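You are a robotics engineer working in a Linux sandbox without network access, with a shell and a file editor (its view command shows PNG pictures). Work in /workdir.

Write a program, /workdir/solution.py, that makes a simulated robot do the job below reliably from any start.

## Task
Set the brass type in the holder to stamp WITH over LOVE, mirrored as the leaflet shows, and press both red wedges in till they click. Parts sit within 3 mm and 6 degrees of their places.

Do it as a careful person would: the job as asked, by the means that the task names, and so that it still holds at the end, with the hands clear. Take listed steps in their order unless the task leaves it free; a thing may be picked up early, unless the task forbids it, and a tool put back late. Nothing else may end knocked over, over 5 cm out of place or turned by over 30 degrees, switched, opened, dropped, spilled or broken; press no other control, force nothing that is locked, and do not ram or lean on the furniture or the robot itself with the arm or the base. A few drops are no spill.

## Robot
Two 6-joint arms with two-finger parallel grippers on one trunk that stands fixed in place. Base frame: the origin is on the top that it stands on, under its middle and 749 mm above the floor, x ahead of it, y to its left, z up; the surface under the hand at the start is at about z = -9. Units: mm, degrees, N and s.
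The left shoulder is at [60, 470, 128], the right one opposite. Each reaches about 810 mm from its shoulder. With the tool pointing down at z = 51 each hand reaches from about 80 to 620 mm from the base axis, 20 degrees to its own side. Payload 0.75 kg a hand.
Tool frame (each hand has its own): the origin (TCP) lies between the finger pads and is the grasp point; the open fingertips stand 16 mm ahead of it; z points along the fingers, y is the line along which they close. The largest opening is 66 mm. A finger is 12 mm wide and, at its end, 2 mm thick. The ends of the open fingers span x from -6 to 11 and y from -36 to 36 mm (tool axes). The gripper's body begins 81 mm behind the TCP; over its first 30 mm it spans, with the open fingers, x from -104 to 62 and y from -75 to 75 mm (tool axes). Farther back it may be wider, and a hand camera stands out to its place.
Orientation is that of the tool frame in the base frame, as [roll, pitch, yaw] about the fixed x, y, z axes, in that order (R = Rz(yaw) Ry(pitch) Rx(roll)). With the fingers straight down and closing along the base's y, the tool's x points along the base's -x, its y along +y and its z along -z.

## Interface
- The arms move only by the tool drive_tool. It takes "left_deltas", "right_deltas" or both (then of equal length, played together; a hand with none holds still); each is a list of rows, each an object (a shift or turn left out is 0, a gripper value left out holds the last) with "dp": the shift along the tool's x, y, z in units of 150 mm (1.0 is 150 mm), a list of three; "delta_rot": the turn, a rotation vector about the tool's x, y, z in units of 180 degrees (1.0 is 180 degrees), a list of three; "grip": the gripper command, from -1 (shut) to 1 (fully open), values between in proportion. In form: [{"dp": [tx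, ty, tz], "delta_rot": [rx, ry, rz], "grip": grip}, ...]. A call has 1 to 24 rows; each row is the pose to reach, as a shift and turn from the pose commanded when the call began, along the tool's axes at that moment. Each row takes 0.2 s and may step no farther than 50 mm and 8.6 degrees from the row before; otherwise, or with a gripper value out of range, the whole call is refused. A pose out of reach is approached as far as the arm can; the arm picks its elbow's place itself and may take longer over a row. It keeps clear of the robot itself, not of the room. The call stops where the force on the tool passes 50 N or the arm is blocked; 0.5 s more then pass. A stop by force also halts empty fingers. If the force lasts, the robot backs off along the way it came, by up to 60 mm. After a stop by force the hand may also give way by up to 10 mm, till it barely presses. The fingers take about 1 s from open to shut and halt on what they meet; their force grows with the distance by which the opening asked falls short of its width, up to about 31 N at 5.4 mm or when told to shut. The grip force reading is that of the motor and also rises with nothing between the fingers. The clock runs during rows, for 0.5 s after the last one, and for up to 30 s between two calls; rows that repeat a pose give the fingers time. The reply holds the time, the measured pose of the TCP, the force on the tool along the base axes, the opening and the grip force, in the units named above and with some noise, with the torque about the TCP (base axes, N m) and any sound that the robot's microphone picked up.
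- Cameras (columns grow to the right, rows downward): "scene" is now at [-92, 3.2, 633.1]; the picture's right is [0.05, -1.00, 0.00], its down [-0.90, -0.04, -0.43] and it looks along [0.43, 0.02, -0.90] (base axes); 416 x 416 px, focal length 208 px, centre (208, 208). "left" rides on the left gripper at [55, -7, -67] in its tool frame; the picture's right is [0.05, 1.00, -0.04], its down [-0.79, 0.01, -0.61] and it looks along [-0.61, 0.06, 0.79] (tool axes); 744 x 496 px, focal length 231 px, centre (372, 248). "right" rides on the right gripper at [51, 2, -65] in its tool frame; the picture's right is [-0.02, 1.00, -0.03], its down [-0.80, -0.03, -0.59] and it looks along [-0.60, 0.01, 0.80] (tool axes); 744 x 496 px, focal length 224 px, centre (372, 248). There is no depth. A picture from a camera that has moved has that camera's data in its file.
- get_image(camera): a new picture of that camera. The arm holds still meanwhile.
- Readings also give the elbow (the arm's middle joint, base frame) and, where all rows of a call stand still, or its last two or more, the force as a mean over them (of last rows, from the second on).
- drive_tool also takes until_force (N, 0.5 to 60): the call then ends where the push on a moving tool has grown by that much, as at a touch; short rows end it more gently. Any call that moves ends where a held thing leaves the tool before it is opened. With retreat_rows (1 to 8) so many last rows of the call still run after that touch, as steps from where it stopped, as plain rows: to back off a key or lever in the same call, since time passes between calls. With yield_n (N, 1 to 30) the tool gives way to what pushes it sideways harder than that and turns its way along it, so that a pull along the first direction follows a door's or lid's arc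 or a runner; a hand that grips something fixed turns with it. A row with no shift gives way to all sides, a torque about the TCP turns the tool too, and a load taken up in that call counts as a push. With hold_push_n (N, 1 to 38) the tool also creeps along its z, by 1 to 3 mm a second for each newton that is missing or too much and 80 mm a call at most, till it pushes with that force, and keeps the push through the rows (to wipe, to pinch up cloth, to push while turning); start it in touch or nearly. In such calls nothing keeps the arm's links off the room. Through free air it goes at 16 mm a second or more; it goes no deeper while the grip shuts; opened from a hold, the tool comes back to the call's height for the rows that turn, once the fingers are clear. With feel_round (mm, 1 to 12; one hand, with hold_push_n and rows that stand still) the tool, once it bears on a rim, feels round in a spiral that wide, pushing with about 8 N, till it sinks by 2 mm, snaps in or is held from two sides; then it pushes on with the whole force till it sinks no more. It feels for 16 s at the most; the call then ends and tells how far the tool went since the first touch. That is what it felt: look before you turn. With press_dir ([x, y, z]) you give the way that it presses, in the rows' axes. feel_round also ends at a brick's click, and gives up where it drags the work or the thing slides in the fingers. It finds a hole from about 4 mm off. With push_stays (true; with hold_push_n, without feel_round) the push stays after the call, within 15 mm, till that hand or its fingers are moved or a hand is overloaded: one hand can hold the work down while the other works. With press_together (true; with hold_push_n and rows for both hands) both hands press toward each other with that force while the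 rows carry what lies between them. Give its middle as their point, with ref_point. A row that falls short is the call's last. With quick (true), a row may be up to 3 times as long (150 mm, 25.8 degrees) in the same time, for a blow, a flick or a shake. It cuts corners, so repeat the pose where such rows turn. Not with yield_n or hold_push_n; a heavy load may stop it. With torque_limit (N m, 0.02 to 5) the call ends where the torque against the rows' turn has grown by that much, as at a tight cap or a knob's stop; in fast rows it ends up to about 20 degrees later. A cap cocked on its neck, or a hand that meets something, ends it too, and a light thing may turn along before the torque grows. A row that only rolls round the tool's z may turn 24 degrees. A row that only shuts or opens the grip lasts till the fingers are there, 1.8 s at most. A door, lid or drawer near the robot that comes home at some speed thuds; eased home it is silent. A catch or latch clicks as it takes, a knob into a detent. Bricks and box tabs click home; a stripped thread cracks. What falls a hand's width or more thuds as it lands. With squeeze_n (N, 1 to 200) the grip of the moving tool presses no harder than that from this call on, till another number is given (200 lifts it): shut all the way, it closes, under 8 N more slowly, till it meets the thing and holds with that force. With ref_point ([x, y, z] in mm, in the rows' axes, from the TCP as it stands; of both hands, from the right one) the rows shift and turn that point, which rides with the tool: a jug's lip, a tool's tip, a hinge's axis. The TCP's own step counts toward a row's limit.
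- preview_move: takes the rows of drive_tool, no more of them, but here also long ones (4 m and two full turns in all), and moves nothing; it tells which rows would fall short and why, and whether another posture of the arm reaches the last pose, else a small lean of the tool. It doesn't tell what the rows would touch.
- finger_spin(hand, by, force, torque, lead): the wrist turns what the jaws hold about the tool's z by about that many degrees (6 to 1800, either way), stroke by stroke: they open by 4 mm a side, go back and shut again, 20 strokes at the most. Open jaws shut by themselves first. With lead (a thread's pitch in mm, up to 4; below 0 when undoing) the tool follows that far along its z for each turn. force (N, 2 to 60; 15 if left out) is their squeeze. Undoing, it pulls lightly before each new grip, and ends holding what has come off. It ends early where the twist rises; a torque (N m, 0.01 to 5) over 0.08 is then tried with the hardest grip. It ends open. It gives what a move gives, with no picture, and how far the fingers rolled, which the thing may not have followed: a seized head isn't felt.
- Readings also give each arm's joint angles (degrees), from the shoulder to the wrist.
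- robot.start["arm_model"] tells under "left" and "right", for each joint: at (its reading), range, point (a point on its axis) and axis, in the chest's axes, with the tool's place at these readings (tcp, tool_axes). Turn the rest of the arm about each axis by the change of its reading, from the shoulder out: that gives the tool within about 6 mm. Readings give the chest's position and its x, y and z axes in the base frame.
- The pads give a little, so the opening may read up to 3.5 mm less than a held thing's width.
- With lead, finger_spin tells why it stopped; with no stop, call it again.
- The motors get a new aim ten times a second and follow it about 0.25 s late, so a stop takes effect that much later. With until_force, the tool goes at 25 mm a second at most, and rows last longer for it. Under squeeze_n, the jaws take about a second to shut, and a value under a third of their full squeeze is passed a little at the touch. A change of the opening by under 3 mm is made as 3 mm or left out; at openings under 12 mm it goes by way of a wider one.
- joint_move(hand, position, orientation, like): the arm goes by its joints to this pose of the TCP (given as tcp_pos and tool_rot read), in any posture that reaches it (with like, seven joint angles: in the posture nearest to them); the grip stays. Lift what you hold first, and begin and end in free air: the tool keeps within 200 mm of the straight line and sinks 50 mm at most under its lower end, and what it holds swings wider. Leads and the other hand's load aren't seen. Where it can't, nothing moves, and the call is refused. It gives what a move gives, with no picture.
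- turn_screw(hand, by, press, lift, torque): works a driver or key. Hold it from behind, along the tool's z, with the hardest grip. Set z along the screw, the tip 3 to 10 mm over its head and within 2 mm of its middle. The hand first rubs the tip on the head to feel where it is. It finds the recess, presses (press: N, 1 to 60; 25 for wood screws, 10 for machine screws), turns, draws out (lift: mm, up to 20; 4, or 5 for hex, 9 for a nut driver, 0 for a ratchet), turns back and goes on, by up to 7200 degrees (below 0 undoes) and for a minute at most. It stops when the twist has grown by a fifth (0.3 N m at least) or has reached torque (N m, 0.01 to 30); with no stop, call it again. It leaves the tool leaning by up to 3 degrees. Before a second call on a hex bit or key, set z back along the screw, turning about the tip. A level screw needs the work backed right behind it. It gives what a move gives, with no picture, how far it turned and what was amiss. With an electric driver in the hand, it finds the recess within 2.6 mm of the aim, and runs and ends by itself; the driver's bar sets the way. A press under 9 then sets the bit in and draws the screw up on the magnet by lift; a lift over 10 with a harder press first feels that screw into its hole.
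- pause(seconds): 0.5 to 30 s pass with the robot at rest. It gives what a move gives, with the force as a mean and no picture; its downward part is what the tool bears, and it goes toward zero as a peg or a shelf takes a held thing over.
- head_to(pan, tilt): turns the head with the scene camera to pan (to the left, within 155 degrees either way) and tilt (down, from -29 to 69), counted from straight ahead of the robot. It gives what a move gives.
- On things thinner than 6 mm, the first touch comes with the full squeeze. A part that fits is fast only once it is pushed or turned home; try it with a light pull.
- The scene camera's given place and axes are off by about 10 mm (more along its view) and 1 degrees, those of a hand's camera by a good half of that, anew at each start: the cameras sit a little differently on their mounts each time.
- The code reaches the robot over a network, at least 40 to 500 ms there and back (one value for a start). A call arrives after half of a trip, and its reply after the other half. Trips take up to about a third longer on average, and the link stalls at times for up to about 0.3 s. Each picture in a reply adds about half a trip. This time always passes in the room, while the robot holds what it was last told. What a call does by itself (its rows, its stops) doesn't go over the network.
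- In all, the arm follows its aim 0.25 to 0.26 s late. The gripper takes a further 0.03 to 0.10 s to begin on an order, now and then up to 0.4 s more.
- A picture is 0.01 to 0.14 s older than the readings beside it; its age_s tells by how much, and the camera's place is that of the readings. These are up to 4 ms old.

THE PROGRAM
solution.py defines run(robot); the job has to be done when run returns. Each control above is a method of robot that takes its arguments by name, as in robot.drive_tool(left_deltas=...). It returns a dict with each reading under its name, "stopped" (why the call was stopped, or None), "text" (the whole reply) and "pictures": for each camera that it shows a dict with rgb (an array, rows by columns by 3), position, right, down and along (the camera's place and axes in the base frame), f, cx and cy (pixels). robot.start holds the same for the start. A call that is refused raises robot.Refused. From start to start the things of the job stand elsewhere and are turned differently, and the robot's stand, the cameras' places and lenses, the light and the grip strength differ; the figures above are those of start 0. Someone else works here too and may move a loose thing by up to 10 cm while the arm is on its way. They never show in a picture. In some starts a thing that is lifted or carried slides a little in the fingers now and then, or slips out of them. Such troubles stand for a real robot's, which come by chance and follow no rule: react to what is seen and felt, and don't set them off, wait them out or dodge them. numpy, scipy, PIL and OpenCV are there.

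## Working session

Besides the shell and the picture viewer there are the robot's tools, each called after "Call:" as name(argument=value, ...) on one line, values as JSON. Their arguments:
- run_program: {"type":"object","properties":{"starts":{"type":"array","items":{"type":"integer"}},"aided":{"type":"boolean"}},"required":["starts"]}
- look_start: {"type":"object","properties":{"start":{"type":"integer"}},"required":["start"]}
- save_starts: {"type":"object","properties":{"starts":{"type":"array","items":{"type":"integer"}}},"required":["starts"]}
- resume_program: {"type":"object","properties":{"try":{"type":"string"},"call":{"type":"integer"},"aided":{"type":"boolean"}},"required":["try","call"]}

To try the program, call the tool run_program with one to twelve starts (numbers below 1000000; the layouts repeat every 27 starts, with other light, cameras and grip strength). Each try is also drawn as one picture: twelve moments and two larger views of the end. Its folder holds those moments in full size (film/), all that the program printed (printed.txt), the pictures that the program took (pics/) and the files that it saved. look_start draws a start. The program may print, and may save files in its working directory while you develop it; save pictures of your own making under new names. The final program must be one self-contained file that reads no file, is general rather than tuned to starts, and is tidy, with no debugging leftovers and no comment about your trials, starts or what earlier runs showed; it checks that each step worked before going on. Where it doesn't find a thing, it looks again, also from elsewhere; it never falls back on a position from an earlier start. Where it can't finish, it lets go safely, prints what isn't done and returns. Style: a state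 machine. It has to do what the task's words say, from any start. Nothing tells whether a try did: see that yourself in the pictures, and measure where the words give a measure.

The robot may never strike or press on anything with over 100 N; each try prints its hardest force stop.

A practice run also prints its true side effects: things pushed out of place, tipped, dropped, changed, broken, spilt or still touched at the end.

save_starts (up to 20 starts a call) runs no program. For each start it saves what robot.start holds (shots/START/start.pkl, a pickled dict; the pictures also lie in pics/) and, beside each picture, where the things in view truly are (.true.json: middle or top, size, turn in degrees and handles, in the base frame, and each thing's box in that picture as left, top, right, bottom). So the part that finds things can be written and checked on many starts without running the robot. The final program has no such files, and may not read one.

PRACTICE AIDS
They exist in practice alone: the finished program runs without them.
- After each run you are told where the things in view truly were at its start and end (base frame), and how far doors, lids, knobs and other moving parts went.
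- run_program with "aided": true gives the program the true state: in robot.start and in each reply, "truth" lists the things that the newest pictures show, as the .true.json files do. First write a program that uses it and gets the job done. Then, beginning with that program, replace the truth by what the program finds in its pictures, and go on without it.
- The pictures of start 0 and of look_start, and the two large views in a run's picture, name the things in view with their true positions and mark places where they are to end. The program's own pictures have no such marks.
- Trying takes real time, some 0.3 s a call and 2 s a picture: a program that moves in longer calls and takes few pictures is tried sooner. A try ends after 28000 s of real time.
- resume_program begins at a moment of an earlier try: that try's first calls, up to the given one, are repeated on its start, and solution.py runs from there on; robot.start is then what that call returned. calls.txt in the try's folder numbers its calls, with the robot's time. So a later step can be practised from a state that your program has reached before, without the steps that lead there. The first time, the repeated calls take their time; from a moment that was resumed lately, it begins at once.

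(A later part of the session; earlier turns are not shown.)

```bash
cd /workdir && cat src/55_calibration.py src/60_room.py src/65_planning.py
```

```text
# ------------------------------------------------- calibrating both arms on the bolted-down holder

ARM_DOUBT = np.r_[np.array([1.5, 1.5, 1.5, 3, 2, 3]) * DEG, spread(3, 0.4)[:5], spread((0.4, 0.4, 0.8), 0.3)]


class Calibration:
    """Estimates the holder's place and size and the arms' errors from all views of the holder."""

    def __init__(self, arms, spot):
        self.arms = arms
        self.prior = np.r_[spot, 5.0, -90 * DEG, 1.0, np.zeros(2 * len(ARM_DOUBT))]
        self.stiffness = np.diag(np.r_[30, 30, 6, 20 * DEG, 0.06, ARM_DOUBT, ARM_DOUBT] ** -2.0)
        self.state, self.covariance = self.prior.copy(), np.linalg.inv(self.stiffness)
        self.sightings = []

    @property
    def holder(self):
        return pose(self.state[:3], rot_z(self.state[3]))

    @property
    def scale(self):
        return self.state[4]

    @property
    def table(self):
        return self.state[2] - HOLDER_FLOOR * self.scale

    def columns(self, arm):
        return 5 + len(ARM_DOUBT) * self.arms.index(arm) + np.arange(len(ARM_DOUBT))

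    def mismatch(self, arm, joints, seen):
        """How far off the holder is where a view puts it, and how that changes with the state.
        seen is its pose in the camera's frame, were its scale 1."""
        tool, points, axes = linkage(arm.side, joints + arm.errors[:6])
        stand = arm.stand
        hand = stand @ tool @ arm.fingertips
        camera = hand @ arm.mount
        holder = camera @ pose(seen[:3, 3] * self.scale, seen[:3, :3])

        def turns(about, through):
            return np.c_[np.cross(about, holder[:3, 3] - through), about]

        slopes = np.zeros((6, len(self.state)))
        slopes[(0, 1, 2, 5), (0, 1, 2, 3)] = -1
        slopes[:3, 4] = camera[:3, :3] @ seen[:3, 3]
        slopes[:, self.columns(arm)] = np.r_[
            turns(axes @ stand[:3, :3].T, apply(stand, points)), np.eye(3, 6), turns(np.eye(2, 3), SHOULDERS[arm.side]),
            hand[:3, :3].T @ np.eye(3, 6), turns(hand[:3, :3].T, hand[:3, 3])].T
        return difference(holder, self.holder), slopes

    def doubt(self, arm, view):
        """The covariance of the holder's pose in this view's frame."""
        seen = inverse(view.pose) @ self.holder
        slopes = self.mismatch(arm, arm.joints, pose(seen[:3, 3] / self.scale, seen[:3, :3]))[1]
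        slopes = np.kron(np.eye(2), view.pose[:3, :3].T) @ slopes
        return 2 * slopes @ self.covariance @ slopes.T + np.diag(spread(0.5, 0.15) ** 2)

    def add(self, arm, view, fit):
        turn = np.kron(np.eye(2), view.pose[:3, :3])
        noise = 4 * turn @ np.linalg.inv(fit.information + 1e-6 * np.eye(6)) @ turn.T + np.diag(spread(0.15, 0.06) ** 2)
        self.sightings.append((arm, view.given, pose(fit.frame[:3, 3] / self.scale, fit.frame[:3, :3]), np.linalg.inv(noise)))
        joints = [each.joints_of(given) for each, given, _, _ in self.sightings]
        for tolerance in (1e6, 300, 30, 15):
            matrix, pull = self.stiffness.copy(), self.stiffness @ (self.prior - self.state)
            for (each, _, seen, weight), angles in zip(self.sightings, joints):
                off, slopes = self.mismatch(each, angles, seen)
                weighted = slopes.T @ weight / (1 + off @ weight @ off / tolerance)
                matrix += weighted @ slopes
                pull -= weighted @ off
            self.covariance = np.linalg.inv(matrix)
            self.state = self.state + self.covariance @ pull
            for each in self.arms:
                each.errors = self.state[self.columns(each)]
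        view.pose = arm.hand @ arm.mount
        note("calibration", arm.side, self.state[:3], self.state[3] / DEG, self.scale, off / spread(1, 1))  #dev

    def sight_holder(self, arm, view, covers=()):
        """Finds the holder in a view and learns from it. Gives its pose as seen from there, or None."""
        model, doubt = holder_model(), self.doubt(arm, view)
        expected = inverse(view.pose) @ self.holder
        axes = expected[:3, :3]
        reach = np.minimum(2.2 * np.sqrt(np.diag(axes.T @ doubt[:3, :3] @ axes)), (55, 55, 30))
        guesses = [expected]
        if reach.max() > 4:
            swing = np.ceil(min(2.2 * np.sqrt(np.trace(doubt[3:, 3:])) / DEG, 24) / 3 - 0.5) * 3
            frames = [expected @ pose(rotation=rot_z(yaw * DEG)) for yaw in np.arange(-swing, swing + 1, 3)]
            shifts = box(*[np.arange(-(far // step), far // step + 1) * step for far, step in zip(reach, (2.5, 2.5, 7))])
            guesses = [fit_model(view, model, start, self.scale, 4 * doubt, (10, 8, 6, 4, 3, 2), covers, expected)
                       for start in rough_poses(view, model, frames, self.scale, shifts @ axes.T, 6, covers, blur=2.5)]
            guesses = [max(guesses, key=lambda each: each.support).frame]
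        fit = max((fit_model(view, model, guesses[0] @ pose((along, 0, 0)), self.scale, 4 * doubt, (3, 2, 2, 1.5), covers, expected)
                   for along in ((0, -3, 3) if reach[0] > 2 else (0,))), key=lambda each: each.support)
        note("holder", fit.support, fit.count, reach, (inverse(expected) @ fit.frame)[:3, 3])  #dev
        if fit.support < 0.6 or fit.count < 60:
            return None
        self.add(arm, view, fit)
        seen = self.sightings[-1][2]
        return pose(apply(view.pose, seen[:3, 3] * self.scale), self.holder[:3, :3])

# ------------------------------------------------------------------------ room for the hands

RELIEF_CORNER, RELIEF_SHAPE = np.array([-50.0, -620.0]), (750, 1240)
SPACE_CELL = 10.0
OUT_OF_THE_QUESTION = 40.0
ROBOT_HALF_WIDTH = 575.0

# By its readings, the robot keeps this point ahead of its wrist so far from a drum round the foot of its arm.
GUARDED_POINT, GUARD_GAP, GUARD_DRUM = np.array([-6.6, 0.0, 152.7]), 58.0, 100.0


@lru_cache(None)
def hand_points(opening):
    """Points on the fingers' ends, on the hand's underside, and all over the hand."""
    def fingers(heights, count):
        return np.concatenate([box(np.linspace(-5 - min(0.36 * up, 25), 5 + min(0.25 * up, 20), count),
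                                   np.outer((1, -1), opening / 2 + np.array([min(0.1 * up, 5), 2 + 0.42 * up])).ravel(),
                                   (-up,)) for up in heights])

    underside = np.r_[fingers((40, 60, 80), 3), box((44, 62), (-12, 12), (-75, -105)),
                      box((-32, 32), np.linspace(-75, 75, 8), (-97,)),
                      box((-60, -85, -110), (-28, -9, 9, 28), (-106,)), box((-113,), (-28, -9, 9, 28), (-130, -165))]
    whole = np.r_[fingers((0, 20), 2), underside, box((-32, 32), (-75, 0, 75), (-130,)),
                  box((-30, 30), (-30, 30), (-165, -205, -245))]
    return fingers((0, 4, 8, 13, 19, 27), 4), underside, whole


class Room:
    """What stands in the arms' way: a relief of the low things, the distance to tall ones, and
    the walls that may stand at the table's sides."""

    def __init__(self, overview, shift):
        self.overview, self.shift = overview, shift
        self.trays = [tray + shift for tray in overview.trays]
        self.walls = np.maximum(overview.sides + shift[1] * np.array([1, -1]) - 20, ROBOT_HALF_WIDTH)
        ground = MAP_POINTS[::2, ::2]
        heights = np.where(norm(ground) < 40, 500.0, 0.0)
        for shoulder in SHOULDERS.values():
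            heights[norm(ground - shoulder[:2]) < 45] = 150
        cells = np.round((overview.columns[:, :2] + shift - MAP_CORNER) / SPACE_CELL).astype(int)
        np.maximum.at(heights, tuple(np.clip(cells, 0, np.array(heights.shape) - 1).T), overview.columns[:, 2])
        self.space = distance_transform_edt(heights[..., None] <= np.arange(0, 520, SPACE_CELL)) * SPACE_CELL
        self.lay_out(-5.0, [])

    def lay_out(self, table, solids):
        """Builds the relief anew from the table's height and the solids that are on it."""
        def raise_to(relief, outline, height):
            cells = cv2.convexHull(np.round(outline[:, :2] - RELIEF_CORNER)[:, ::-1].astype(np.int32))
            cv2.fillConvexPoly(relief, cells, float(height))

        fine, rims = np.full((2, *RELIEF_SHAPE), table, np.float32)
        plates = [box((-45, 165), (side * 365, side * ROBOT_HALF_WIDTH), (22,)) for side in (1, -1)] + [box((-55, 55), (-55, 55), (15,))]
        for corners in sorted(plates + [solid.corners for solid in solids], key=lambda corners: corners[:, 2].max()):
            raise_to(fine, corners, corners[:, 2].max())
        for tray in self.trays:
            raise_to(rims, tray, table + TRAY_RIM)
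        self.table = table
        self.coarse = cv2.dilate(np.maximum(fine, rims), np.ones((23, 23), np.uint8))
        self.fine = cv2.dilate(np.where(fine > table + 1, fine, fine - 4), np.ones((3, 3), np.uint8))

    def ground_at(self, spot):
        depth = max([cv2.pointPolygonTest(tray.astype(np.float32), (spot[0], spot[1]), True) for tray in self.trays] + [-99])
        return self.table + TRAY_FLOOR * np.clip(0.5 + depth / 40, 0, 1)

    def height_at(self, spot):
        return look_up(self.coarse, RELIEF_CORNER, 1, spot[:2])

    def clearance(self, points):
        return look_up(self.space, np.r_[MAP_CORNER, 0], SPACE_CELL, points)

    def cost(self, arm, hands, opening):
        """How awkward each of these poses is for an arm: 0 where it has reach and room to spare."""
        hands = np.asarray(hands)
        joints = arm.joints_at(hands)
        spare = np.minimum(joints - JOINT_LIMITS[:, 0], JOINT_LIMITS[:, 1] - joints) / DEG
        spare[:, 2] = np.minimum(spare[:, 2], (joints[:, 2] - ELBOW_CRANK) / DEG - 14)
        spare[:, 4] = np.minimum(spare[:, 4], joints[:, 4] / DEG - 12)
        cost = np.sum((18 - spare).clip(0) ** 2 / 100 + OUT_OF_THE_QUESTION * (spare < 3), 1) + 0.02 * joints[:, 5] ** 2
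        near = cost < OUT_OF_THE_QUESTION
        if not near.any():
            return cost
        hands, joints = hands[near], joints[near]
        fingers, underside, whole = (points @ hands[:, :3, :3].transpose(0, 2, 1) + hands[:, None, :3, 3]
                                     for points in hand_points(round(opening)))
        for relief, points, margin in ((self.fine, fingers, 0.5), (self.coarse, underside, 8.0)):
            sunk = (look_up(relief, RELIEF_CORNER, 1, points[..., :2]) + margin - points[..., 2]).max(1).clip(0)
            cost[near] += sunk * (0.5 + 0.15 * sunk)
        elbows, elbow_backs = (SHOULDERS[arm.side] + UPPER_ARM * np.c_[
            np.sin(upper) * np.cos(joints[:, 0]), np.sin(upper) * np.sin(joints[:, 0]), np.cos(upper)]
            for upper in (joints[:, 1] + ELBOW_CRANK, joints[:, 1] - 6 * DEG))
        wrists = hands[:, :3, 3] - hands[:, :3, 2] * (HAND_LENGTH + FINGERTIPS[2, 3])
        forearms = wrists[:, None] + np.linspace(0, 1, 9)[:, None] * (elbows - wrists)[:, None]
        clearance = np.minimum(self.clearance(whole).min(1), self.clearance(forearms).min(1) - 30)
        across = np.c_[whole[..., 1], elbow_backs[:, 1]]
        to_wall = np.minimum(self.walls[0] - across, self.walls[1] + across).min(1)
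        forearm = Rotation.from_euler("ZY", np.c_[joints[:, 0], joints[:, 1] + joints[:, 2]])
        guarded = elbows + forearm.apply(FOREARM * UP + Rotation.from_euler("ZYZ", joints[:, 3:]).apply(GUARDED_POINT))
        beyond = np.c_[norm(guarded[:, :2] - SHOULDERS[arm.side][:2]), guarded[:, 2]] - GUARD_DRUM
        to_guard = norm(beyond.clip(0)) - GUARD_GAP
        for gap, wanted, give in ((clearance, 50, 20), (to_wall, 40, 13), (to_guard, 30, 14)):
            cost[near] += ((wanted - gap).clip(0) / give) ** 4 + OUT_OF_THE_QUESTION * (gap <= 0)
        return cost

    def free_spots(self):
        """Places on the bare table where a part can be put down."""
        bare = reshaped(self.overview.bare, (cv2.MORPH_CLOSE, 45), (cv2.MORPH_ERODE, 85))[::2, ::2]
        spots = np.insert(MAP_POINTS[::2, ::2][bare] + self.shift, 2, self.table, 1)
        around = spots[:, None, :2] + box((-25, 0, 25), (-25, 0, 25), (0,))[:, :2]
        flat = look_up(self.coarse, RELIEF_CORNER, 1, around).max(1) < self.table + 1
        return spots[flat & (self.clearance(spots + 100 * UP) > 85) & (spots[:, 0] > 80)]

# ------------------------------------------------------------------------------------ planning

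GREATEST_LEAN = 52 * DEG
GRIP_PLAY, HOVER, TRAVEL_HEIGHT = 9.0, 34.0, 65.0
COST_OF_A_PICK = 2.5
CLEAR_SIGHT = rot_y(-20 * DEG)[:, 2]


class NoView(Setback):
    """No hand can bring its camera over a place."""


@lru_cache(None)
def grasp_turns():
    """The hand's rotations in a part's frame that close the fingers on two opposite faces."""
    return np.array([faces @ rot_z(flip) @ DOWN @ rot_y(angle * DEG) for faces in (UPRIGHT, rot_z(90 * DEG), rot_x(90 * DEG))
                     for flip in (0, np.pi) for angle in range(0, 360, 5)])


def grasps_of(part):
    """The hand's poses in a part's frame. No corner of a fingertip comes nearer its foot than its middle is."""
    grasps = np.tile(np.eye(4), (len(grasp_turns()), 1, 1))
    grasps[:, :3, :3] = grasp_turns()
    grasps[:, :3, 3] = UP * BODY_HEIGHT * part.scale / 2 - 1.5 * grasp_turns()[:, :, 2]
    grasps[:, 2, 3] += 4.5 * np.abs(grasp_turns()[:, 2, 0])
    return grasps


def span_of(part, grasp):
    return np.abs(grasp[..., :3, 1]) @ part.size


def grasp_costs(room, arms, part, grasps, along=None):
    """How awkward it is for each arm to get to the part, where it is, and away with each grasp.
    In the holder, along is the way to the letters that are already set."""
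    hands = part.frame @ grasps
    lean = np.arccos(np.clip(-hands[:, 2, 2], -1, 1))
    across = np.abs(grasps[:, 1, 1]) > 0.9
    camera_low = (-hands[:, 2, 0]).clip(0)
    if along is None:
        prices = 0.7 * (lean / GREATEST_LEAN) ** 2 + 0.3 * camera_low + 1.5 * ~across
    else:
        over_neighbour = (-hands[:, :3, 2] @ along - (part.size[0] - 12) / 30).clip(0)
        prices = np.where(across, 3 * (lean / GREATEST_LEAN) ** 2 + 3 * camera_low + 20 * over_neighbour, np.inf)
    possible = (lean < GREATEST_LEAN) & (np.abs(hands[:, 2, 1]) < 0.6) & np.isfinite(prices)
    costs = np.full((len(arms), len(grasps)), np.inf)
    spans = span_of(part, grasps).round()
    for span in np.unique(spans[possible]):
        chosen = possible & (spans == span)
        stages = np.r_[hands[chosen], hands[chosen] @ pose(-HOVER * UP), pose((TRAVEL_HEIGHT - 12) * UP) @ hands[chosen]]
        costs[:, chosen] = [room.cost(arm, stages, span + GRIP_PLAY).reshape(3, -1).max(0) for arm in arms]
    return np.where(costs + prices < OUT_OF_THE_QUESTION, costs + prices, np.inf)


@dataclass
class Transfer:
    """One pick and place: by which arm, with which grasp, and where to."""
    arm: Arm
    grasp: np.ndarray
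    target: np.ndarray
    final: bool
    cost: float


def stopovers(room, part, goal, rests):
    """Poses on the bare table in which the part may be put down to be gripped anew."""
    spots = room.free_spots()
    merit = np.minimum(room.clearance(spots + 100 * UP), 170) - 0.2 * (norm(spots - part.middle) + norm(spots - goal[:3, 3]))
    frames = []
    for _ in range(5):
        if len(spots):
            spot = spots[merit.argmax()]
            frames += [Part.resting(part.name, part.scale, spot, rot_z(yaw * DEG) @ rest).frame
                       for rest in np.unique(np.round(rests), axis=0) for yaw in range(0, 360, 30)]
            apart = norm(spots - spot) > 70
            spots, merit = spots[apart], merit[apart]
    return frames


def plan_transfer(room, arms, part, goal, failed):
    """The first pick and place on the cheapest way to bring a part to its goal in the holder.
    A letter not yet read is first stood on the table. Grasps like those of failed transfers count as dearer."""
    grasps = grasps_of(part)
    goals = [goal, goal @ pose(rotation=rot_z(np.pi))][:1 + (part.name in REVERSIBLE)]
    pick = grasp_costs(room, arms, part, grasps)
    for transfer in failed:
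        pick[arms.index(transfer.arm)] += 1.5 * (np.sum(grasp_turns() * transfer.grasp[:3, :3], (1, 2)) > 2.9)
    pick = pick.ravel()
    frames = list(goals)
    costs = [grasp_costs(room, arms, part.at(frame), grasps, goal[:3, 0]).ravel() for frame in goals]
    unread = part.name != WEDGE and part.score < SURE
    if unread or np.min(pick + costs) > 2 * COST_OF_A_PICK:
        rests = [UPRIGHT] + part.tumbled * [ON_SIDE, ON_SIDE.T, rot_x(np.arctan2(*part.frame[2, 1:3].round()))]
        frames += stopovers(room, part, goal, rests)
        costs += [grasp_costs(room, arms, part.at(frame), grasps).ravel() for frame in frames[len(goals):]]
    costs = np.array(costs)
    onward = np.where(np.arange(len(frames)) < len(goals), 0, np.inf)
    for picks in range(5):
        if unread and picks == 2:
            costs[:len(goals)] = onward[:len(goals)] = onward[np.array(frames)[:, 2, 2] < 0.5] = np.inf
        once_held = np.min(costs + onward[:, None], 0)
        onward = np.minimum(onward, COST_OF_A_PICK + np.min(costs + once_held, 1))
    totals = pick + costs + onward[:, None]
    place, choice = np.unravel_index(totals.argmin(), totals.shape)
    note("plan", part.name, arms[choice // len(grasps)].side, "costs", pick[choice], costs[place, choice], onward[place], "grasp z", grasps[choice % len(grasps)][:3, 2], "to", frames[place][:3, 3], frames[place][:3, 2])  #dev
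    if np.isinf(totals.min()):
        raise Setback(f"no grasp brings the {part.name} to its place")
    return Transfer(arms[choice // len(grasps)], grasps[choice % len(grasps)], frames[place], place < len(goals), totals.min())


def turning(start, goal, turn, whole_turn):
    """Rotations in small steps from one to another. Of the whole turn that the joints allow,
    so much is made about the vertical, and the rest as a roll of the hand."""
    end = rot_z(-turn) @ goal
    tilt = unit(np.cross(start[:, 2], end[:, 2])) * np.arccos(min(start[:, 2] @ end[:, 2], 1))
    roll = np.unwrap([turn - whole_turn, yaw_of((spin(tilt) @ start).T @ end)])[1]
    return [rot_z(share * turn) @ spin(share * tilt) @ start @ rot_z(share * roll)
            for share in np.linspace(0, 1, 2 + int((abs(turn - roll) + norm(tilt)) * 6))]


def swinging_path(points, rotations, window):
    """A path over some points. The hand turns within a window between the first and last corner."""
    along = np.r_[0, np.cumsum(norm(np.diff(points, axis=0)) + 1e-6)]
    turns_at = np.linspace(*np.interp(window, (0, 1), (along[1], along[-2])), len(rotations))
    marks = np.unique(np.r_[np.arange(0, along[-1], 25), along, turns_at])
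    turned_to = Slerp(turns_at, Rotation.from_matrix(rotations))(marks.clip(turns_at[0], turns_at[-1])).as_matrix()
    return [pose([np.interp(mark, along, axis) for axis in points.T], rotation) for mark, rotation in zip(marks, turned_to)]


def plan_path(room, arm, goal):
    """A clear path for the hand, which travels over the low things and no higher than needed."""
    start, floor = arm.hand, room.table + TRAVEL_HEIGHT
    waist, *_, wrist = arm.joints_at(goal) - arm.joints
    turnings = [turning(start[:3, :3], goal[:3, :3], turn, waist - wrist) for turn in (waist, waist - wrist)]
    middle = (start[:3, 3] + goal[:3, 3]) / 2
    detours = [np.zeros(3)] + [rot_z(angle * DEG)[:, 0] * far for far in (60, 130) for angle in range(0, 360, 60)]
    options = [(0.01 * rise + 0.004 * norm(detour) + 0.1 * (window != (0, 1)), rise, detour, window, rotations)
               for rise in (0, 60, 130, 210) for detour in detours
               for window in ((0, 1), (0, 0.05), (0.95, 1), (0.45, 0.55)) for rotations in turnings]
    best_cost, best_path = np.inf, None
    for price, rise, detour, window, rotations in sorted(options, key=lambda option: option[0]):
        if price >= best_cost:
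            break
        corners = [np.r_[point[:2], max(point[2], floor + rise)] for point in (start[:3, 3], middle + detour, goal[:3, 3])]
        path = swinging_path(np.array([start[:3, 3], *corners, goal[:3, 3]]), rotations, window)
        costs = room.cost(arm, path, max(arm.opening, 40))
        jump = np.abs(np.diff(arm.joints_at(np.array(path)), axis=0)).max() > 60 * DEG
        cost = price + np.max(costs - np.linspace(costs[0], costs[-1], len(path))) + 100 * jump
        if cost < best_cost:
            best_cost, best_path = cost, path
    if best_cost > 0.3:  #dev
        note("path", arm.side, best_cost, max(each[2, 3] for each in best_path))  #dev
    if best_cost > OUT_OF_THE_QUESTION:
        raise Setback(f"the {arm.side} hand has no clear path")
    return best_path


def plan_look(room, arms, point, distance, yaws=range(-180, 180, 20), slant=10):
    """An arm and a pose from which its camera sees a point well clear of the fingers.
    slant is the angle wanted between the line of sight and the vertical."""
    best = (OUT_OF_THE_QUESTION, None, None)
    for arm in arms:
        camera = np.array([50.0, 0.0, -83.0]) if arm.mount is None else arm.mount[:3, 3]
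        outward = unit(np.cross(point - SHOULDERS[arm.side], UP))
        hands, prices = [], []
        for yaw, lean, reach, farther in itertools.product(yaws, (-25, -10, 5, 15), (0, 15, 30), (0, 40, 100)):
            turn = spin(outward * reach * DEG) @ pointing_down(point, yaw * DEG, lean * DEG)[:3, :3]
            sight = turn @ CLEAR_SIGHT
            hands.append(pose(point - sight * (distance + farther) - turn @ camera, turn))
            prices.append(0.02 * farther + 0.04 * abs(np.arccos(-sight[2]) / DEG - slant))
        effort = np.abs(arm.joints_at(np.array(hands)) - arm.joints) @ (0.5, 0.3, 0.3, 0.1, 0.1, 0.2)
        costs = room.cost(arm, hands, WIDE_OPEN) + prices + effort + 0.01 * norm(point - SHOULDERS[arm.side])
        best = min(best, (costs.min(), arm, hands[costs.argmin()]), key=lambda option: option[0])
    if best[1] is None:
        raise NoView("no hand can look there")
    return best[1:]


def plan_press(room, arms, point):
    """The arm, and the pose of its shut hand, that press down best on a point."""
    options = []
    for arm in arms:
        outward = unit(np.cross(point - SHOULDERS[arm.side], UP))
        turns = list(itertools.product((0, 6, 12), range(0, 360, 15)))
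        hands = [pose(point, spin(outward * reach * DEG) @ rot_z(yaw * DEG) @ DOWN) for reach, yaw in turns]
        costs = room.cost(arm, hands, 0) + [0.15 * reach for reach, _ in turns] + 0.01 * norm(point - SHOULDERS[arm.side])
        options.append((costs.min(), arm, hands[costs.argmin()]))
    cost, arm, hand = min(options, key=lambda option: option[0])
    if cost > OUT_OF_THE_QUESTION:
        raise Setback("no hand reaches the wedge")
    return arm, hand


def plan_put_down(room, arm, part):
    """Where on the bare table an arm can set down the part that it holds."""
    grasp = inverse(part.frame) @ arm.hand
    rests = sorted(BOX_TURNS, key=lambda rest: -rest[2] @ part.frame[2, :3])[:1]
    frames = stopovers(room, part, part.frame, rests)
    costs = room.cost(arm, np.array(frames) @ grasp, arm.opening + GRIP_PLAY)
    return Transfer(arm, grasp, frames[costs.argmin()], False, costs.min())
```

```bash
cd /workdir && sed -n 1,280p src/70_job.py
```

```text
# ------------------------------------------------------------------------------------- the job

LINES = (("W", "I", "T", "H", WEDGE), ("L", "O", "V", "E", WEDGE))
PARKED = {"left": pointing_down((285, 450, 270)), "right": pointing_down((285, -450, 270))}
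REACH_UP_HIGH = 430.0
SETBACKS_A_PART, PICKS_A_PART = 10, 16

# Heights over the channel's floor. A letter is let drop; a wedge is set on its catch, off which it could bounce.
DROP, ON_THE_CATCH = 3.0, 0.5
WAY_IN = (27.0, 13.0, DROP)


class State(Enum):
    CLEAR_VIEW = auto()
    OVERVIEW = auto()
    CALIBRATE = auto()
    SURVEY = auto()
    CHOOSE = auto()
    SEARCH = auto()
    INSPECT = auto()
    EXAMINE = auto()
    PLAN = auto()
    PICK = auto()
    PUT_DOWN = auto()
    INSERT = auto()
    CHECK_SLOT = auto()
    PRESS = auto()
    CHECK_LINE = auto()
    CHECK_ALL = auto()
    RECOVER = auto()
    LET_GO = auto()
    RETREAT = auto()
    DONE = auto()


@dataclass(eq=False)
class Slot:
    """A place in a holder of scale 1, and the part as last seen there, in the holder's frame."""
    name: str
    line: int
    place: np.ndarray
    part: Part = None
    locked: bool = False
    picks: int = 0

    @property
    def done(self):
        return self.part is not None and (self.locked or self.name != WEDGE)

    @property
    def slack(self):
        """How far the part stands off its place, toward the end of its line."""
        return max(self.place[0] * self.part.scale - self.part.frame[0, 3], 0)


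def empty_slots():
    slots = []
    for line, (names, y) in enumerate(zip(LINES, (LINE_OFFSET, -LINE_OFFSET)), 1):
        edge = CHANNEL_LENGTH / 2
        for name in names:
            slots.append(Slot(name, line, np.array([edge - WIDTHS[name] / 2, y, 0])))
            edge -= WIDTHS[name]
        slots[-1].place[0] -= (edge + CHANNEL_LENGTH / 2) / 2
    return slots


def around(yaw):
    return yaw + np.arange(-45, 46, 15)


class Job:
    """The state machine. Each state is the method of its name, and returns the next state."""

    def __init__(self, robot):
        self.robot = robot
        self.arms = [Arm(robot, side) for side in ("left", "right")]
        self.arms[0].other, self.arms[1].other = self.arms[::-1]
        self.slots = empty_slots()
        self.loose, self.to_search, self.dismissed, self.failed = [], [], [], []
        self.setbacks, self.calibrated, self.in_doubt = 0, False, False
        self.calibration = self.room = self.arm = self.slot = self.part = self.transfer = self.in_hand = None

    # What is where.

    def placed(self, without=None):
        parts = [slot.part for slot in self.slots if slot.part not in (None, without)]
        return [part.at(self.calibration.holder @ part.frame) for part in parts]

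    def parts(self, without=None):
        return [part for part in self.loose if part is not without] + self.placed(without)

    def neighbour(self, step):
        """The slot before (-1) or after (1) the one at hand in its line, if a part sits in it."""
        other = self.slots[(self.slots.index(self.slot) + step) % len(self.slots)]
        return other if other.line == self.slot.line and other.part is not None else None

    def holder_solids(self, margin=0.0):
        return [solid.at(self.calibration.holder, margin, self.calibration.scale) for solid in holder_model().solids]

    def lay_out(self, without=None):
        self.room.lay_out(self.calibration.table, self.holder_solids() + [part.solid() for part in self.parts(without)])

    def covers(self, view, point, without=None):
        """The solids that may hide a thing at this point, in the camera's frame."""
        solids = [part.solid(0.7) for part in self.parts(without) if norm(part.middle - point) < 90]
        if norm(self.calibration.holder[:3, 3] - point) < 150:
            solids += self.holder_solids(0.3)
        return [solid.at(inverse(view.pose)) for solid in solids]

    def sight_holder(self, view):
        return self.calibration.sight_holder(self.arm, view, [part.solid(1.0).at(inverse(view.pose)) for part in self.parts()])

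    def holder_in(self, view):
        """The holder's pose as this view shows it; if too little of it shows, as calibrated."""
        seen = self.sight_holder(view)
        return self.calibration.holder if seen is None else seen

    def grounds_at(self, spot):
        """The heights at which a part may rest near this spot."""
        holder, scale = self.calibration.holder, self.calibration.scale
        grounds = [self.room.ground_at(spot)]
        if self.on_holder(spot):
            grounds += [holder[2, 3] + height * scale for height in (0, CHANNEL_DEPTH, TYPE_HEIGHT)]
        return grounds

    def on_holder(self, spot):
        return np.all(np.abs(apply(inverse(self.calibration.holder), spot)[:2]) < (100, 70))

    def scan(self, view, centre, radius):
        """Brings the list of loose parts round a point up to date, and gives those seen now."""
        scale = self.calibration.scale
        found = upright_letters(view, centre, scale, radius + 20)
        for patch in unexplained(view, WEDGE, [part for part in self.placed() if part.name == WEDGE]):
            spot = view.on_plane(patch.mean(0), centre[2] + 12)
            if norm(spot[:2] - centre[:2]) < radius:
                covers = [solid.at(inverse(view.pose)) for solid in self.holder_solids(0.3) if self.on_holder(spot)]
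                wedge = max((resting_wedge(view, scale, patch.mean(0), ground, covers) for ground in self.grounds_at(spot)),
                            key=lambda each: each.score)
                found += [wedge] * int(wedge.score > 0.7)
        seen = []
        for part in found:
            note("found", part.name, part.score, part.middle, part.ground, part.frame[:3, 2], yaw_of(part.frame) / DEG)  #dev
            part = grounded(view, part, min(self.grounds_at(part.middle), key=lambda ground: abs(ground - part.ground)))
            known = [old for old in self.parts() if norm(old.middle - part.middle) < 15]
            if all(old in self.loose and part.score > min(old.score - 0.05, SURE) for old in known):
                if part.score >= SURE:
                    known += [old for old in self.loose if old.name == part.name != WEDGE]
                self.loose = [old for old in self.loose if old not in known] + [part]
                seen.append(part)
        return seen

    def lose_part(self, place):
        """Forgets where the part at hand is, and notes where to look for it first."""
        self.loose = [part for part in self.loose if part is not self.part]
        self.to_search = [(place[:2], yaw) for yaw in (0, 120, -120)] + self.usual_places()
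        self.in_hand, self.dismissed = None, []

    def take_back(self, slot):
        """Counts the part in a slot as lying loose there, to be looked at and set anew."""
        self.loose.append(Part(slot.name, self.calibration.holder @ slot.part.frame, slot.part.scale, 0.1))
        slot.part = None

    def usual_places(self):
        places = [tray.mean(0) for tray in self.room.trays] + [self.calibration.holder[:2, 3]]
        if self.slot.name == WEDGE:
            places = [spot + self.room.shift for spot in self.room.overview.red_spots] + places
        table = box((330, 160, 480), (0, 200, -200, 400, -400), (0,))[:, :2]
        return [(place, yaw) for yaw in (80, -80) for place in (*places, *table)]

    # Moves that several states share.

    def travel(self, arm, goal, speed=170.0, grip=None):
        if self.arm not in (None, arm):
            self.travel(self.arm, PARKED[self.arm.side], grip=WIDE_OPEN)
        self.arm = arm
        self.lay_out(self.part)
        arm.fall_in_step()
        arm.follow(plan_path(self.room, arm, goal), speed, grip)

    def look_at(self, arms, point, distance, **choices):
        self.travel(*plan_look(self.room, arms, point, distance, **choices), grip=WIDE_OPEN)
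        return self.arm.look()

    def look_over(self, place, distance, radius, **choices):
        centre = np.r_[place[:2], self.room.ground_at(place)]
        view = self.look_at(self.arms, centre, distance, **choices)
        return view, self.scan(view, centre, radius)

    def track_part(self, search=0):
        view, part = self.arm.look(), self.part
        seen = fit_part(view, part, in_camera(view, spread(3, (1, 1, 4))), self.covers(view, part.middle, part), search=search)
        note("track", seen.score, difference(seen.frame, part.frame) / spread(1, 1), "ground", seen.ground)  #dev
        if seen.score < (0.45 if part.tumbled else 0.68):
            raise Setback(f"the {part.name} is no longer where it was")
        part.frame = seen.frame

    def see_in_hand(self):
        """Checks that the part is still held, and how. Gives the view, or None if that isn't clear from it."""
        arm, part = self.arm, self.part
        if arm.opening < 0.6 * part.size.min():
            raise Setback(f"the {part.name} has slipped out of the fingers")
        view = arm.look()
        part.frame = arm.hand @ self.in_hand
        seen = held_part(view, part, arm.hand, self.covers(view, part.middle, part))
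        if seen.score < (0.45 if part.name == WEDGE else 0.55):
            return None
        part.frame, self.in_hand = seen.frame, inverse(arm.hand) @ seen.frame
        return view

    def release(self):
        """Opens the fingers and draws them off so that neither of them rubs along the part."""
        arm, held_at = self.arm, self.arm.hand
        self.part.frame, self.in_hand = held_at @ self.in_hand, None
        arm.set_grip(arm.opening + GRIP_PLAY)
        if norm(difference(arm.hand, held_at)[:3]) > 1.5:
            note("SETBACK minor: shift at release", difference(arm.hand, held_at)[:3])  #dev
            arm.go(shifted(held_at, 2 * UP), 20, touching=True)
        arm.go(held_at @ pose(-HOVER * UP))

    def views_of_holder(self):
        """Views from one side after another, each with the holder's pose as it shows it."""
        for yaw in (0, 120, -120):
            view = self.look_at(self.arms, self.calibration.holder[:3, 3], 150, yaws=around(yaw), slant=5)
            yield view, self.holder_in(view)

    def seen_in_slot(self, view, holder, slot, part):
        """A part as the view shows it if it sits in this slot, else None; both in the holder's frame."""
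        expected = part.at(holder @ part.frame)
        if unit(view.pose[:3, 3] - expected.middle)[2] < 0.55:
            return None
        covers = self.covers(view, expected.middle, slot.part or self.part)
        seen = fit_part(view, expected, in_camera(view, spread(2, 2)), covers, search=3)
        height, tilt = seen.frame[2, 3] - holder[2, 3], norm(difference(seen.frame, expected.frame)[3:])
        position = apply(inverse(holder), grounded(view, seen, holder[2, 3]).middle) - UP * part.size / 2
        off = position - slot.place * part.scale
        note("SET", seen.name, seen.score, off, height, tilt / DEG)  #dev
        least_score, most_height, most_tilt = (0.7, 8, 10 * DEG) if slot.name == WEDGE else (0.8, 3.5, 5 * DEG)
        if seen.score < least_score or norm(off[:2]) > 3.5 or height > most_height or tilt > most_tilt:
            return None
        return Part(part.name, pose(position, part.frame[:3, :3]), part.scale)

    def not_seated(self, slots):
        """Those of these slots in which no view shows the part that was put there."""
        for view, holder in self.views_of_holder():
            slots = [slot for slot in slots if self.seen_in_slot(view, holder, slot, slot.part) is None]
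            if not slots:
                break
        return slots

    # The states.

    def clear_view(self):
        for arm in self.arms:
            arm.fall_in_step()
            start, shoulder, goal = arm.hand[:3, 3], SHOULDERS[arm.side][:2], PARKED[arm.side][:3, 3]
            x, y = shoulder + unit(start[:2] - shoulder) * min(norm(start[:2] - shoulder), REACH_UP_HIGH)
            top = max(start[2], 290)
            arm.follow([pointing_down(point) for point in ((x, y, top), (goal[0], y, top), goal)])
        return State.OVERVIEW

    def overview(self):
        self.robot.head_to(pan=8 * np.sin(2 * self.setbacks), tilt=62 - 3 * (self.setbacks % 3))
        overview = Overview(View(self.robot.get_image(camera="scene")["pictures"]["scene"]))
        self.calibration = Calibration(self.arms, overview.holder)
        self.room = Room(overview, np.zeros(2))
        note("overview", overview.holder, [tray.mean(0) for tray in overview.trays], overview.red_spots, overview.sides)  #dev
        return State.CALIBRATE

    def calibrate(self):
        for arm, inward in zip(self.arms, (-60, 60)):
            sightings = 0
            for yaw, slant in ((0, 10), (80, 10), (0, 35), (-80, 10), (160, 10), (40, 25), (-40, 25)):
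                if sightings < 4:
                    view = self.look_at([arm], self.calibration.holder[:3, 3], 170 if sightings else 220,
                                        yaws=around(inward + yaw), slant=slant)
                    sightings += self.sight_holder(view) is not None
            if sightings < 3:
                raise Setback("the holder isn't found")
            self.room = Room(self.room.overview, self.calibration.holder[:2, 3] - self.room.overview.holder)
```

```bash
cd /workdir && sed -n 281,530p src/70_job.py; cat dev/devtail.py
```

```text
        self.calibrated = True
        return State.SURVEY

    def survey(self):
        for tray in sorted(self.room.trays, key=lambda corners: corners[:, 1].mean()):
            for yaw in (0, 180):
                self.look_over(tray.mean(0), 200, 150, yaws=around(yaw))
        for spot in self.room.overview.red_spots:
            wedges = [part for part in self.loose if part.name == WEDGE]
            if len(wedges) < 2 and all(norm(wedge.middle[:2] - spot - self.room.shift) > 50 for wedge in wedges):
                self.look_over(spot + self.room.shift, 180, 70)
        return State.CHOOSE

    def choose(self):
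        open_slots = [slot for slot in self.slots if not slot.done]
        if not open_slots:
            return State.CHECK_ALL
        if self.in_doubt:
            return State.CHECK_LINE
        slot, self.transfer = open_slots[0], None
        if slot is not self.slot:
            self.slot, self.setbacks, self.failed, self.dismissed = slot, 0, [], []
            self.to_search = self.usual_places()
            for arm in self.arms:
                arm.clicked = False
        if slot.part is not None:
            return State.PRESS
        parts = [part for part in self.loose if part.name == slot.name]
        if len(parts) < sum(each.name == slot.name for each in open_slots) and self.to_search:
            return State.SEARCH
        if not parts:
            print(f"The {slot.name} isn't to be found.")
            return State.RETREAT
        self.part = max(parts, key=lambda part: part.score + 0.1 * part.frame[2, 2] + self.on_holder(part.middle))
        return State.INSPECT

    def search(self):
        (place, yaw), name = self.to_search.pop(0), self.slot.name
        with suppress(NoView):
            view, _ = self.look_over(place, 210, 160, yaws=around(yaw), slant=25)
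            known = [part for part in self.parts() if part.score > 0.8 or part.name == name]
            for spot in stray_spots(view, name, known, self.calibration.table + 20):
                note("stray", spot)  #dev
                if norm(spot[:2] - place) < 160 and all(norm(spot - other) > 30 for other in self.dismissed):
                    self.loose.append(Part(name, pose(spot - 12 * UP), self.calibration.scale, -norm(spot[:2] - place) / 1000))
        return State.CHOOSE

    def inspect(self):
        part = self.part
        choices = dict(yaws=around(110 * self.setbacks)) if self.setbacks else {}
        _, seen = self.look_over(part.middle, 150, 110, slant=15, **choices)
        same = [each for each in seen if each.name == part.name and norm(each.middle - part.middle) < 45]
        if same:
            self.part = min(same, key=lambda each: norm(each.middle - part.middle))
            self.loose = [each for each in self.loose if each is not part]
            return State.PLAN if self.part.score >= SURE else State.EXAMINE
        moved = any(each.score >= SURE and (each.name == part.name != WEDGE or norm(each.middle - part.middle) < 15) for each in seen)
        return State.CHOOSE if moved else State.EXAMINE

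    def examine(self):
        guess, views = self.part, []
        for yaw in range(-144, 145, 72):
            with suppress(NoView):
                views.append(self.look_at([self.arm], guess.middle, 140, yaws=(yaw - 15, yaw, yaw + 15), slant=42))
        self.loose = [part for part in self.loose if part is not guess and norm(part.middle - guess.middle) > 15]
        near = [part for part in self.parts() if part.score >= SURE and norm(part.middle - guess.middle) < 80]
        solids = [part.solid(0.7) for part in near] + self.holder_solids(0.3) * int(self.on_holder(guess.middle))
        self.part = examine(views, solids, guess) if views else None
        note("examined", len(views), *(() if self.part is None else (self.part.score, self.part.middle, self.part.frame[:3, 2])))  #dev
        if self.part is None or self.part.score < 0.55 or any(norm(part.middle - self.part.middle) < 12 for part in near):
            self.dismissed.append(guess.middle)
            self.to_search.insert(0, (guess.middle[:2], 120 * len(self.dismissed)))
            return State.CHOOSE
        self.part.score = min(self.part.score, SURE - 0.01)
        self.loose.append(self.part)
        return State.PLAN

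    def plan(self):
        self.slot.picks += 1
        if self.slot.picks > PICKS_A_PART:
            print(f"The {self.slot.name} can't be brought to its place.")
            return State.RETREAT
        self.loose = [part for part in self.loose if part.score > 0]
        self.lay_out(self.part)
        goal = self.calibration.holder @ pose(self.slot.place * self.calibration.scale + DROP * UP)
        self.transfer = plan_transfer(self.room, self.arms, self.part, goal, self.failed)
        return State.PICK

    def pick(self):
        arm, grasp, part = self.transfer.arm, self.transfer.grasp, self.part
        span = span_of(part, grasp)
        self.travel(arm, part.frame @ grasp @ pose(-HOVER * UP), grip=span + GRIP_PLAY)
        for back, search in ((17, 5), (0, 0)):
            self.track_part(search)
            arm.go(part.frame @ grasp @ pose(-back * UP))
        self.track_part()
        off = difference(inverse(part.frame @ grasp) @ arm.hand, np.eye(4))
        note("at grasp", off / spread(1, 1), arm.opening)  #dev
        if norm(off[:3]) > 3.5:
            raise Setback(f"the fingers didn't get round the {part.name}")
        arm.set_grip(0)
        note("closed", arm.opening, span, arm.reply[f"{arm.side}_gripper_force"])  #dev
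        if not -4 < arm.opening - span < (3.5 if part.tumbled else 1.5):
            raise Setback(f"the fingers didn't close on the {part.name}")
        self.in_hand = inverse(grasp @ nudged(np.eye(4), off * (1, 0, 1, 0, 1, 0)))
        arm.go(shifted(arm.hand, 30 * UP))
        self.see_in_hand()
        return State.INSERT if self.transfer.final else State.PUT_DOWN

    def put_down(self):
        arm, target = self.arm, self.transfer.target
        self.travel(arm, shifted(target, 20 * UP) @ inverse(self.in_hand), 100)
        self.see_in_hand()
        arm.go(shifted(target, 0.5 * UP) @ inverse(self.in_hand), 40, touching=True)
        self.release()
        return State.CHOOSE

    def insert(self):
        arm, slot, scale = self.arm, self.slot, self.calibration.scale
        holder = self.calibration.holder
        seat = pose(slot.place * scale, np.round(holder[:3, :3].T @ self.transfer.target[:3, :3]))
        ahead, behind = self.neighbour(-1), self.neighbour(1)
        hemmed_in = slot.name == WEDGE or behind is not None
        slack = sum(each.slack for each in (ahead, behind) if each is not None)
        aside = slack / 2 if hemmed_in else slack + 3.0

        def hand_for(aside, height):
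            return holder @ shifted(seat, (-aside, 0, height)) @ inverse(self.in_hand)

        self.travel(arm, hand_for(aside, 36), 100)
        heights, catches = list(WAY_IN), 0
        while heights:
            view, height = self.see_in_hand(), heights.pop(0)
            if view is None or self.room.cost(arm, [hand_for(aside, DROP)], arm.opening)[0] > self.transfer.cost + 15:
                raise Setback(f"the {slot.name} sits oddly in the fingers")
            holder = self.holder_in(view)
            note("over slot", difference(inverse(holder) @ arm.hand @ self.in_hand, seat) / spread(1, 1))  #dev
            arm.go(hand_for(aside, height), 40, touching=height == DROP)
            if arm.hand[2, 3] > hand_for(aside, height)[2, 3] + 4:
                heights, catches = list(WAY_IN), catches + 1
                note("SETBACK minor: caught", slot.name, height)  #dev
            if catches == 3:
                self.in_doubt = True
                raise Setback(f"the {slot.name} catches on something on its way in")
        note("down", difference(inverse(holder) @ arm.hand @ self.in_hand, seat) / spread(1, 1))  #dev
        if slot.name == WEDGE:
            arm.go(hand_for(aside, ON_THE_CATCH), 20, touching=True)
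        elif not hemmed_in:
            arm.go(hand_for(-1.0, DROP), 20, touching=True)
        note("slid", difference(inverse(holder) @ arm.hand @ self.in_hand, seat) / spread(1, 1))  #dev
        self.release()
        self.part.frame = holder @ seat
        return State.CHECK_SLOT

    def check_slot(self):
        view, slot, part = self.arm.look(), self.slot, self.part
        seated = part.at(pose(slot.place * part.scale, np.round(self.calibration.holder[:3, :3].T @ part.frame[:3, :3])))
        for view, holder in itertools.chain([(view, self.holder_in(view))], self.views_of_holder()):
            slot.part = self.seen_in_slot(view, holder, slot, seated)
            if slot.part is not None:
                self.loose.remove(part)
                return State.CHOOSE
        self.lose_part(part.middle)
        raise Setback(f"the {slot.name} doesn't sit in its place")

    def press(self):
        slot, holder = self.slot, self.calibration.holder
        top = apply(slot.part.frame, UP * slot.part.size)
        self.lay_out(slot.part)
        arm, hand = plan_press(self.room, self.arms, apply(holder, top))
        self.travel(arm, shifted(hand, 25 * UP), grip=0)
        hand = pose(apply(self.holder_in(arm.look()), top), hand[:3, :3])
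        arm.go(shifted(hand, 8 * UP), 40)
        arm.go(shifted(hand, -UP), 20, touching=True)
        arm.press_down()
        arm.go(shifted(arm.hand, HOVER * UP))
        slot.locked = any(each.clicked for each in self.arms)
        if slot.locked:
            return State.CHOOSE
        if self.setbacks % 2:
            self.take_back(slot)
            self.in_doubt = True
        raise Setback(f"the wedge of line {slot.line} didn't click")

    def check_line(self):
        for slot in self.not_seated([slot for slot in self.slots if slot.line == self.slot.line and slot.part is not None]):
            self.take_back(slot)
        self.in_doubt = False
        return State.CHOOSE

    def check_all(self):
        for slot in self.not_seated(self.slots):
            slot.part = None
        return State.RETREAT

    def recover(self):
        arm = self.arm
        if arm is None:
            return State.CLEAR_VIEW if self.setbacks < SETBACKS_A_PART else State.DONE
        if self.transfer is not None:
            self.failed.append(self.transfer)
        if self.in_hand is not None and arm.opening < 0.6 * self.part.size.min():
            self.lose_part(arm.hand[:3, 3])
        elif arm.stopped:
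            arm.back_off()
        if self.in_hand is None and arm.grip == 0 and arm.opening > 4:
            arm.set_grip(arm.opening + GRIP_PLAY)
        arm.go(shifted(arm.hand, max(self.calibration.table + TRAVEL_HEIGHT - arm.hand[2, 3], 10) * UP), touching=True)
        if self.setbacks >= SETBACKS_A_PART:
            return State.RETREAT if self.in_hand is None else State.LET_GO
        if self.in_hand is not None:
            self.transfer = plan_put_down(self.room, arm, self.part.at(arm.hand @ self.in_hand))
            return State.PUT_DOWN
        if not self.calibrated:
            self.travel(arm, PARKED[arm.side])
            return State.OVERVIEW
        return State.CHOOSE

    def let_go(self):
        """Sets the part down on whatever lies under it."""
        part = self.part.at(self.arm.hand @ self.in_hand)
        self.arm.go(shifted(self.arm.hand, (self.room.height_at(part.middle) - part.ground) * UP), 40, touching=True)
        self.release()
        return State.RETREAT

    def retreat(self):
        if self.arm is not None:
            self.travel(self.arm, PARKED[self.arm.side], grip=WIDE_OPEN)
        return State.DONE


def run(robot):
    job, state = Job(robot), State.CLEAR_VIEW
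    while state is not State.DONE:
        note("STATE", state.name)  #dev
        try:
            state = getattr(job, state.name.lower())()
        except (Setback, robot.Refused, ValueError, cv2.error) as setback:
            print(f"{state.name}: {setback}")
            note("SETBACK", setback)  #dev
            job.setbacks += 1
            state = State.RECOVER if job.setbacks < SETBACKS_A_PART + 4 else State.DONE
    for slot in job.slots:
        if not slot.done:
            print(f"Not done: the {slot.name} of line {slot.line}.")


import pickle as _pickle, time as _time, traceback as _traceback
np.set_printoptions(precision=2, suppress=True, linewidth=250)
_LOG = []
_N = {"call": 0, "pic": 0, "t": 0}
_OUT = []
def note(*a):
    _OUT.append(f"[{_N['call']} p{_N['pic']} {_N['t']:.0f}s] " + " ".join(f"{x:.3g}" if isinstance(x, (float, np.floating)) else " ".join(str(x).split()) for x in a))
def record(kind, **kw):
    _LOG.append(dict(kind=kind, call=_N["call"], pic=_N["pic"], **kw))
class _Spy:
    def __init__(s, r): s.r = r; s.start = r.start; s.Refused = r.Refused
    def __getattr__(s, n):
        def f(**kw):
            r = getattr(s.r, n)(**kw); _N["call"] += 1; _N["pic"] += bool(r.get("pictures")); _N["t"] = r.get("time", _N["t"])
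            record("call", name=n, kw=kw, reply={k: ({c: {a: b for a, b in p.items() if a != "rgb"} for c, p in v.items()} if k == "pictures" else v) for k, v in r.items()})
            if r.get("stopped") or any(w in r["text"].lower() for w in ("sound", "click", "thud", "heard")): note("REPLY", n, r.get("stopped"), "|", [l for l in r["text"].splitlines() if not l.startswith(("left_", "right_", "chest", "head", "time"))])
            return r
        return f
_run = run
def run(robot):
    t0 = _time.process_time(); record("start", reply={k: v for k, v in robot.start.items() if k != "pictures"})
    try: _run(_Spy(robot))
    except Exception: note("CRASH", _traceback.format_exc()); print("CRASH", _traceback.format_exc()[-600:])
    note("cpu", _time.process_time() - t0)
    _pickle.dump(_LOG, open("log.pkl", "wb")); open("notes.txt", "w").write("\n".join(_OUT) + "\n")
    print(_OUT[-1])
_fit_part = fit_part
def _pack(solids): return [(s.corners, np.c_[s.normals, s.offsets]) for s in solids]
def fit_part(view, part, doubt, covers=(), *a, **k):
    import sys
    r = _fit_part(view, part, doubt, covers, *a, **k)
    who = sys._getframe(1).f_code.co_name
    if who not in ("upright_letters", "resting_wedge", "fit_in_views"):
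        record("fit", who=who, name=part.name, prior=part.frame.copy(), scale=part.scale, doubt=doubt, covers=_pack(covers), fingers=_pack(view.covers), pose=view.pose, a=a, k=k, frame=r.frame.copy(), score=r.score)
    return r
_upright = upright_letters
def upright_letters(view, centre, scale, radius):
    r = _upright(view, centre, scale, radius)
    record("scan", centre=centre, scale=scale, radius=radius, pose=view.pose, fingers=_pack(view.covers), found=[(p.name, p.frame, p.score) for p in r])
    return r
```

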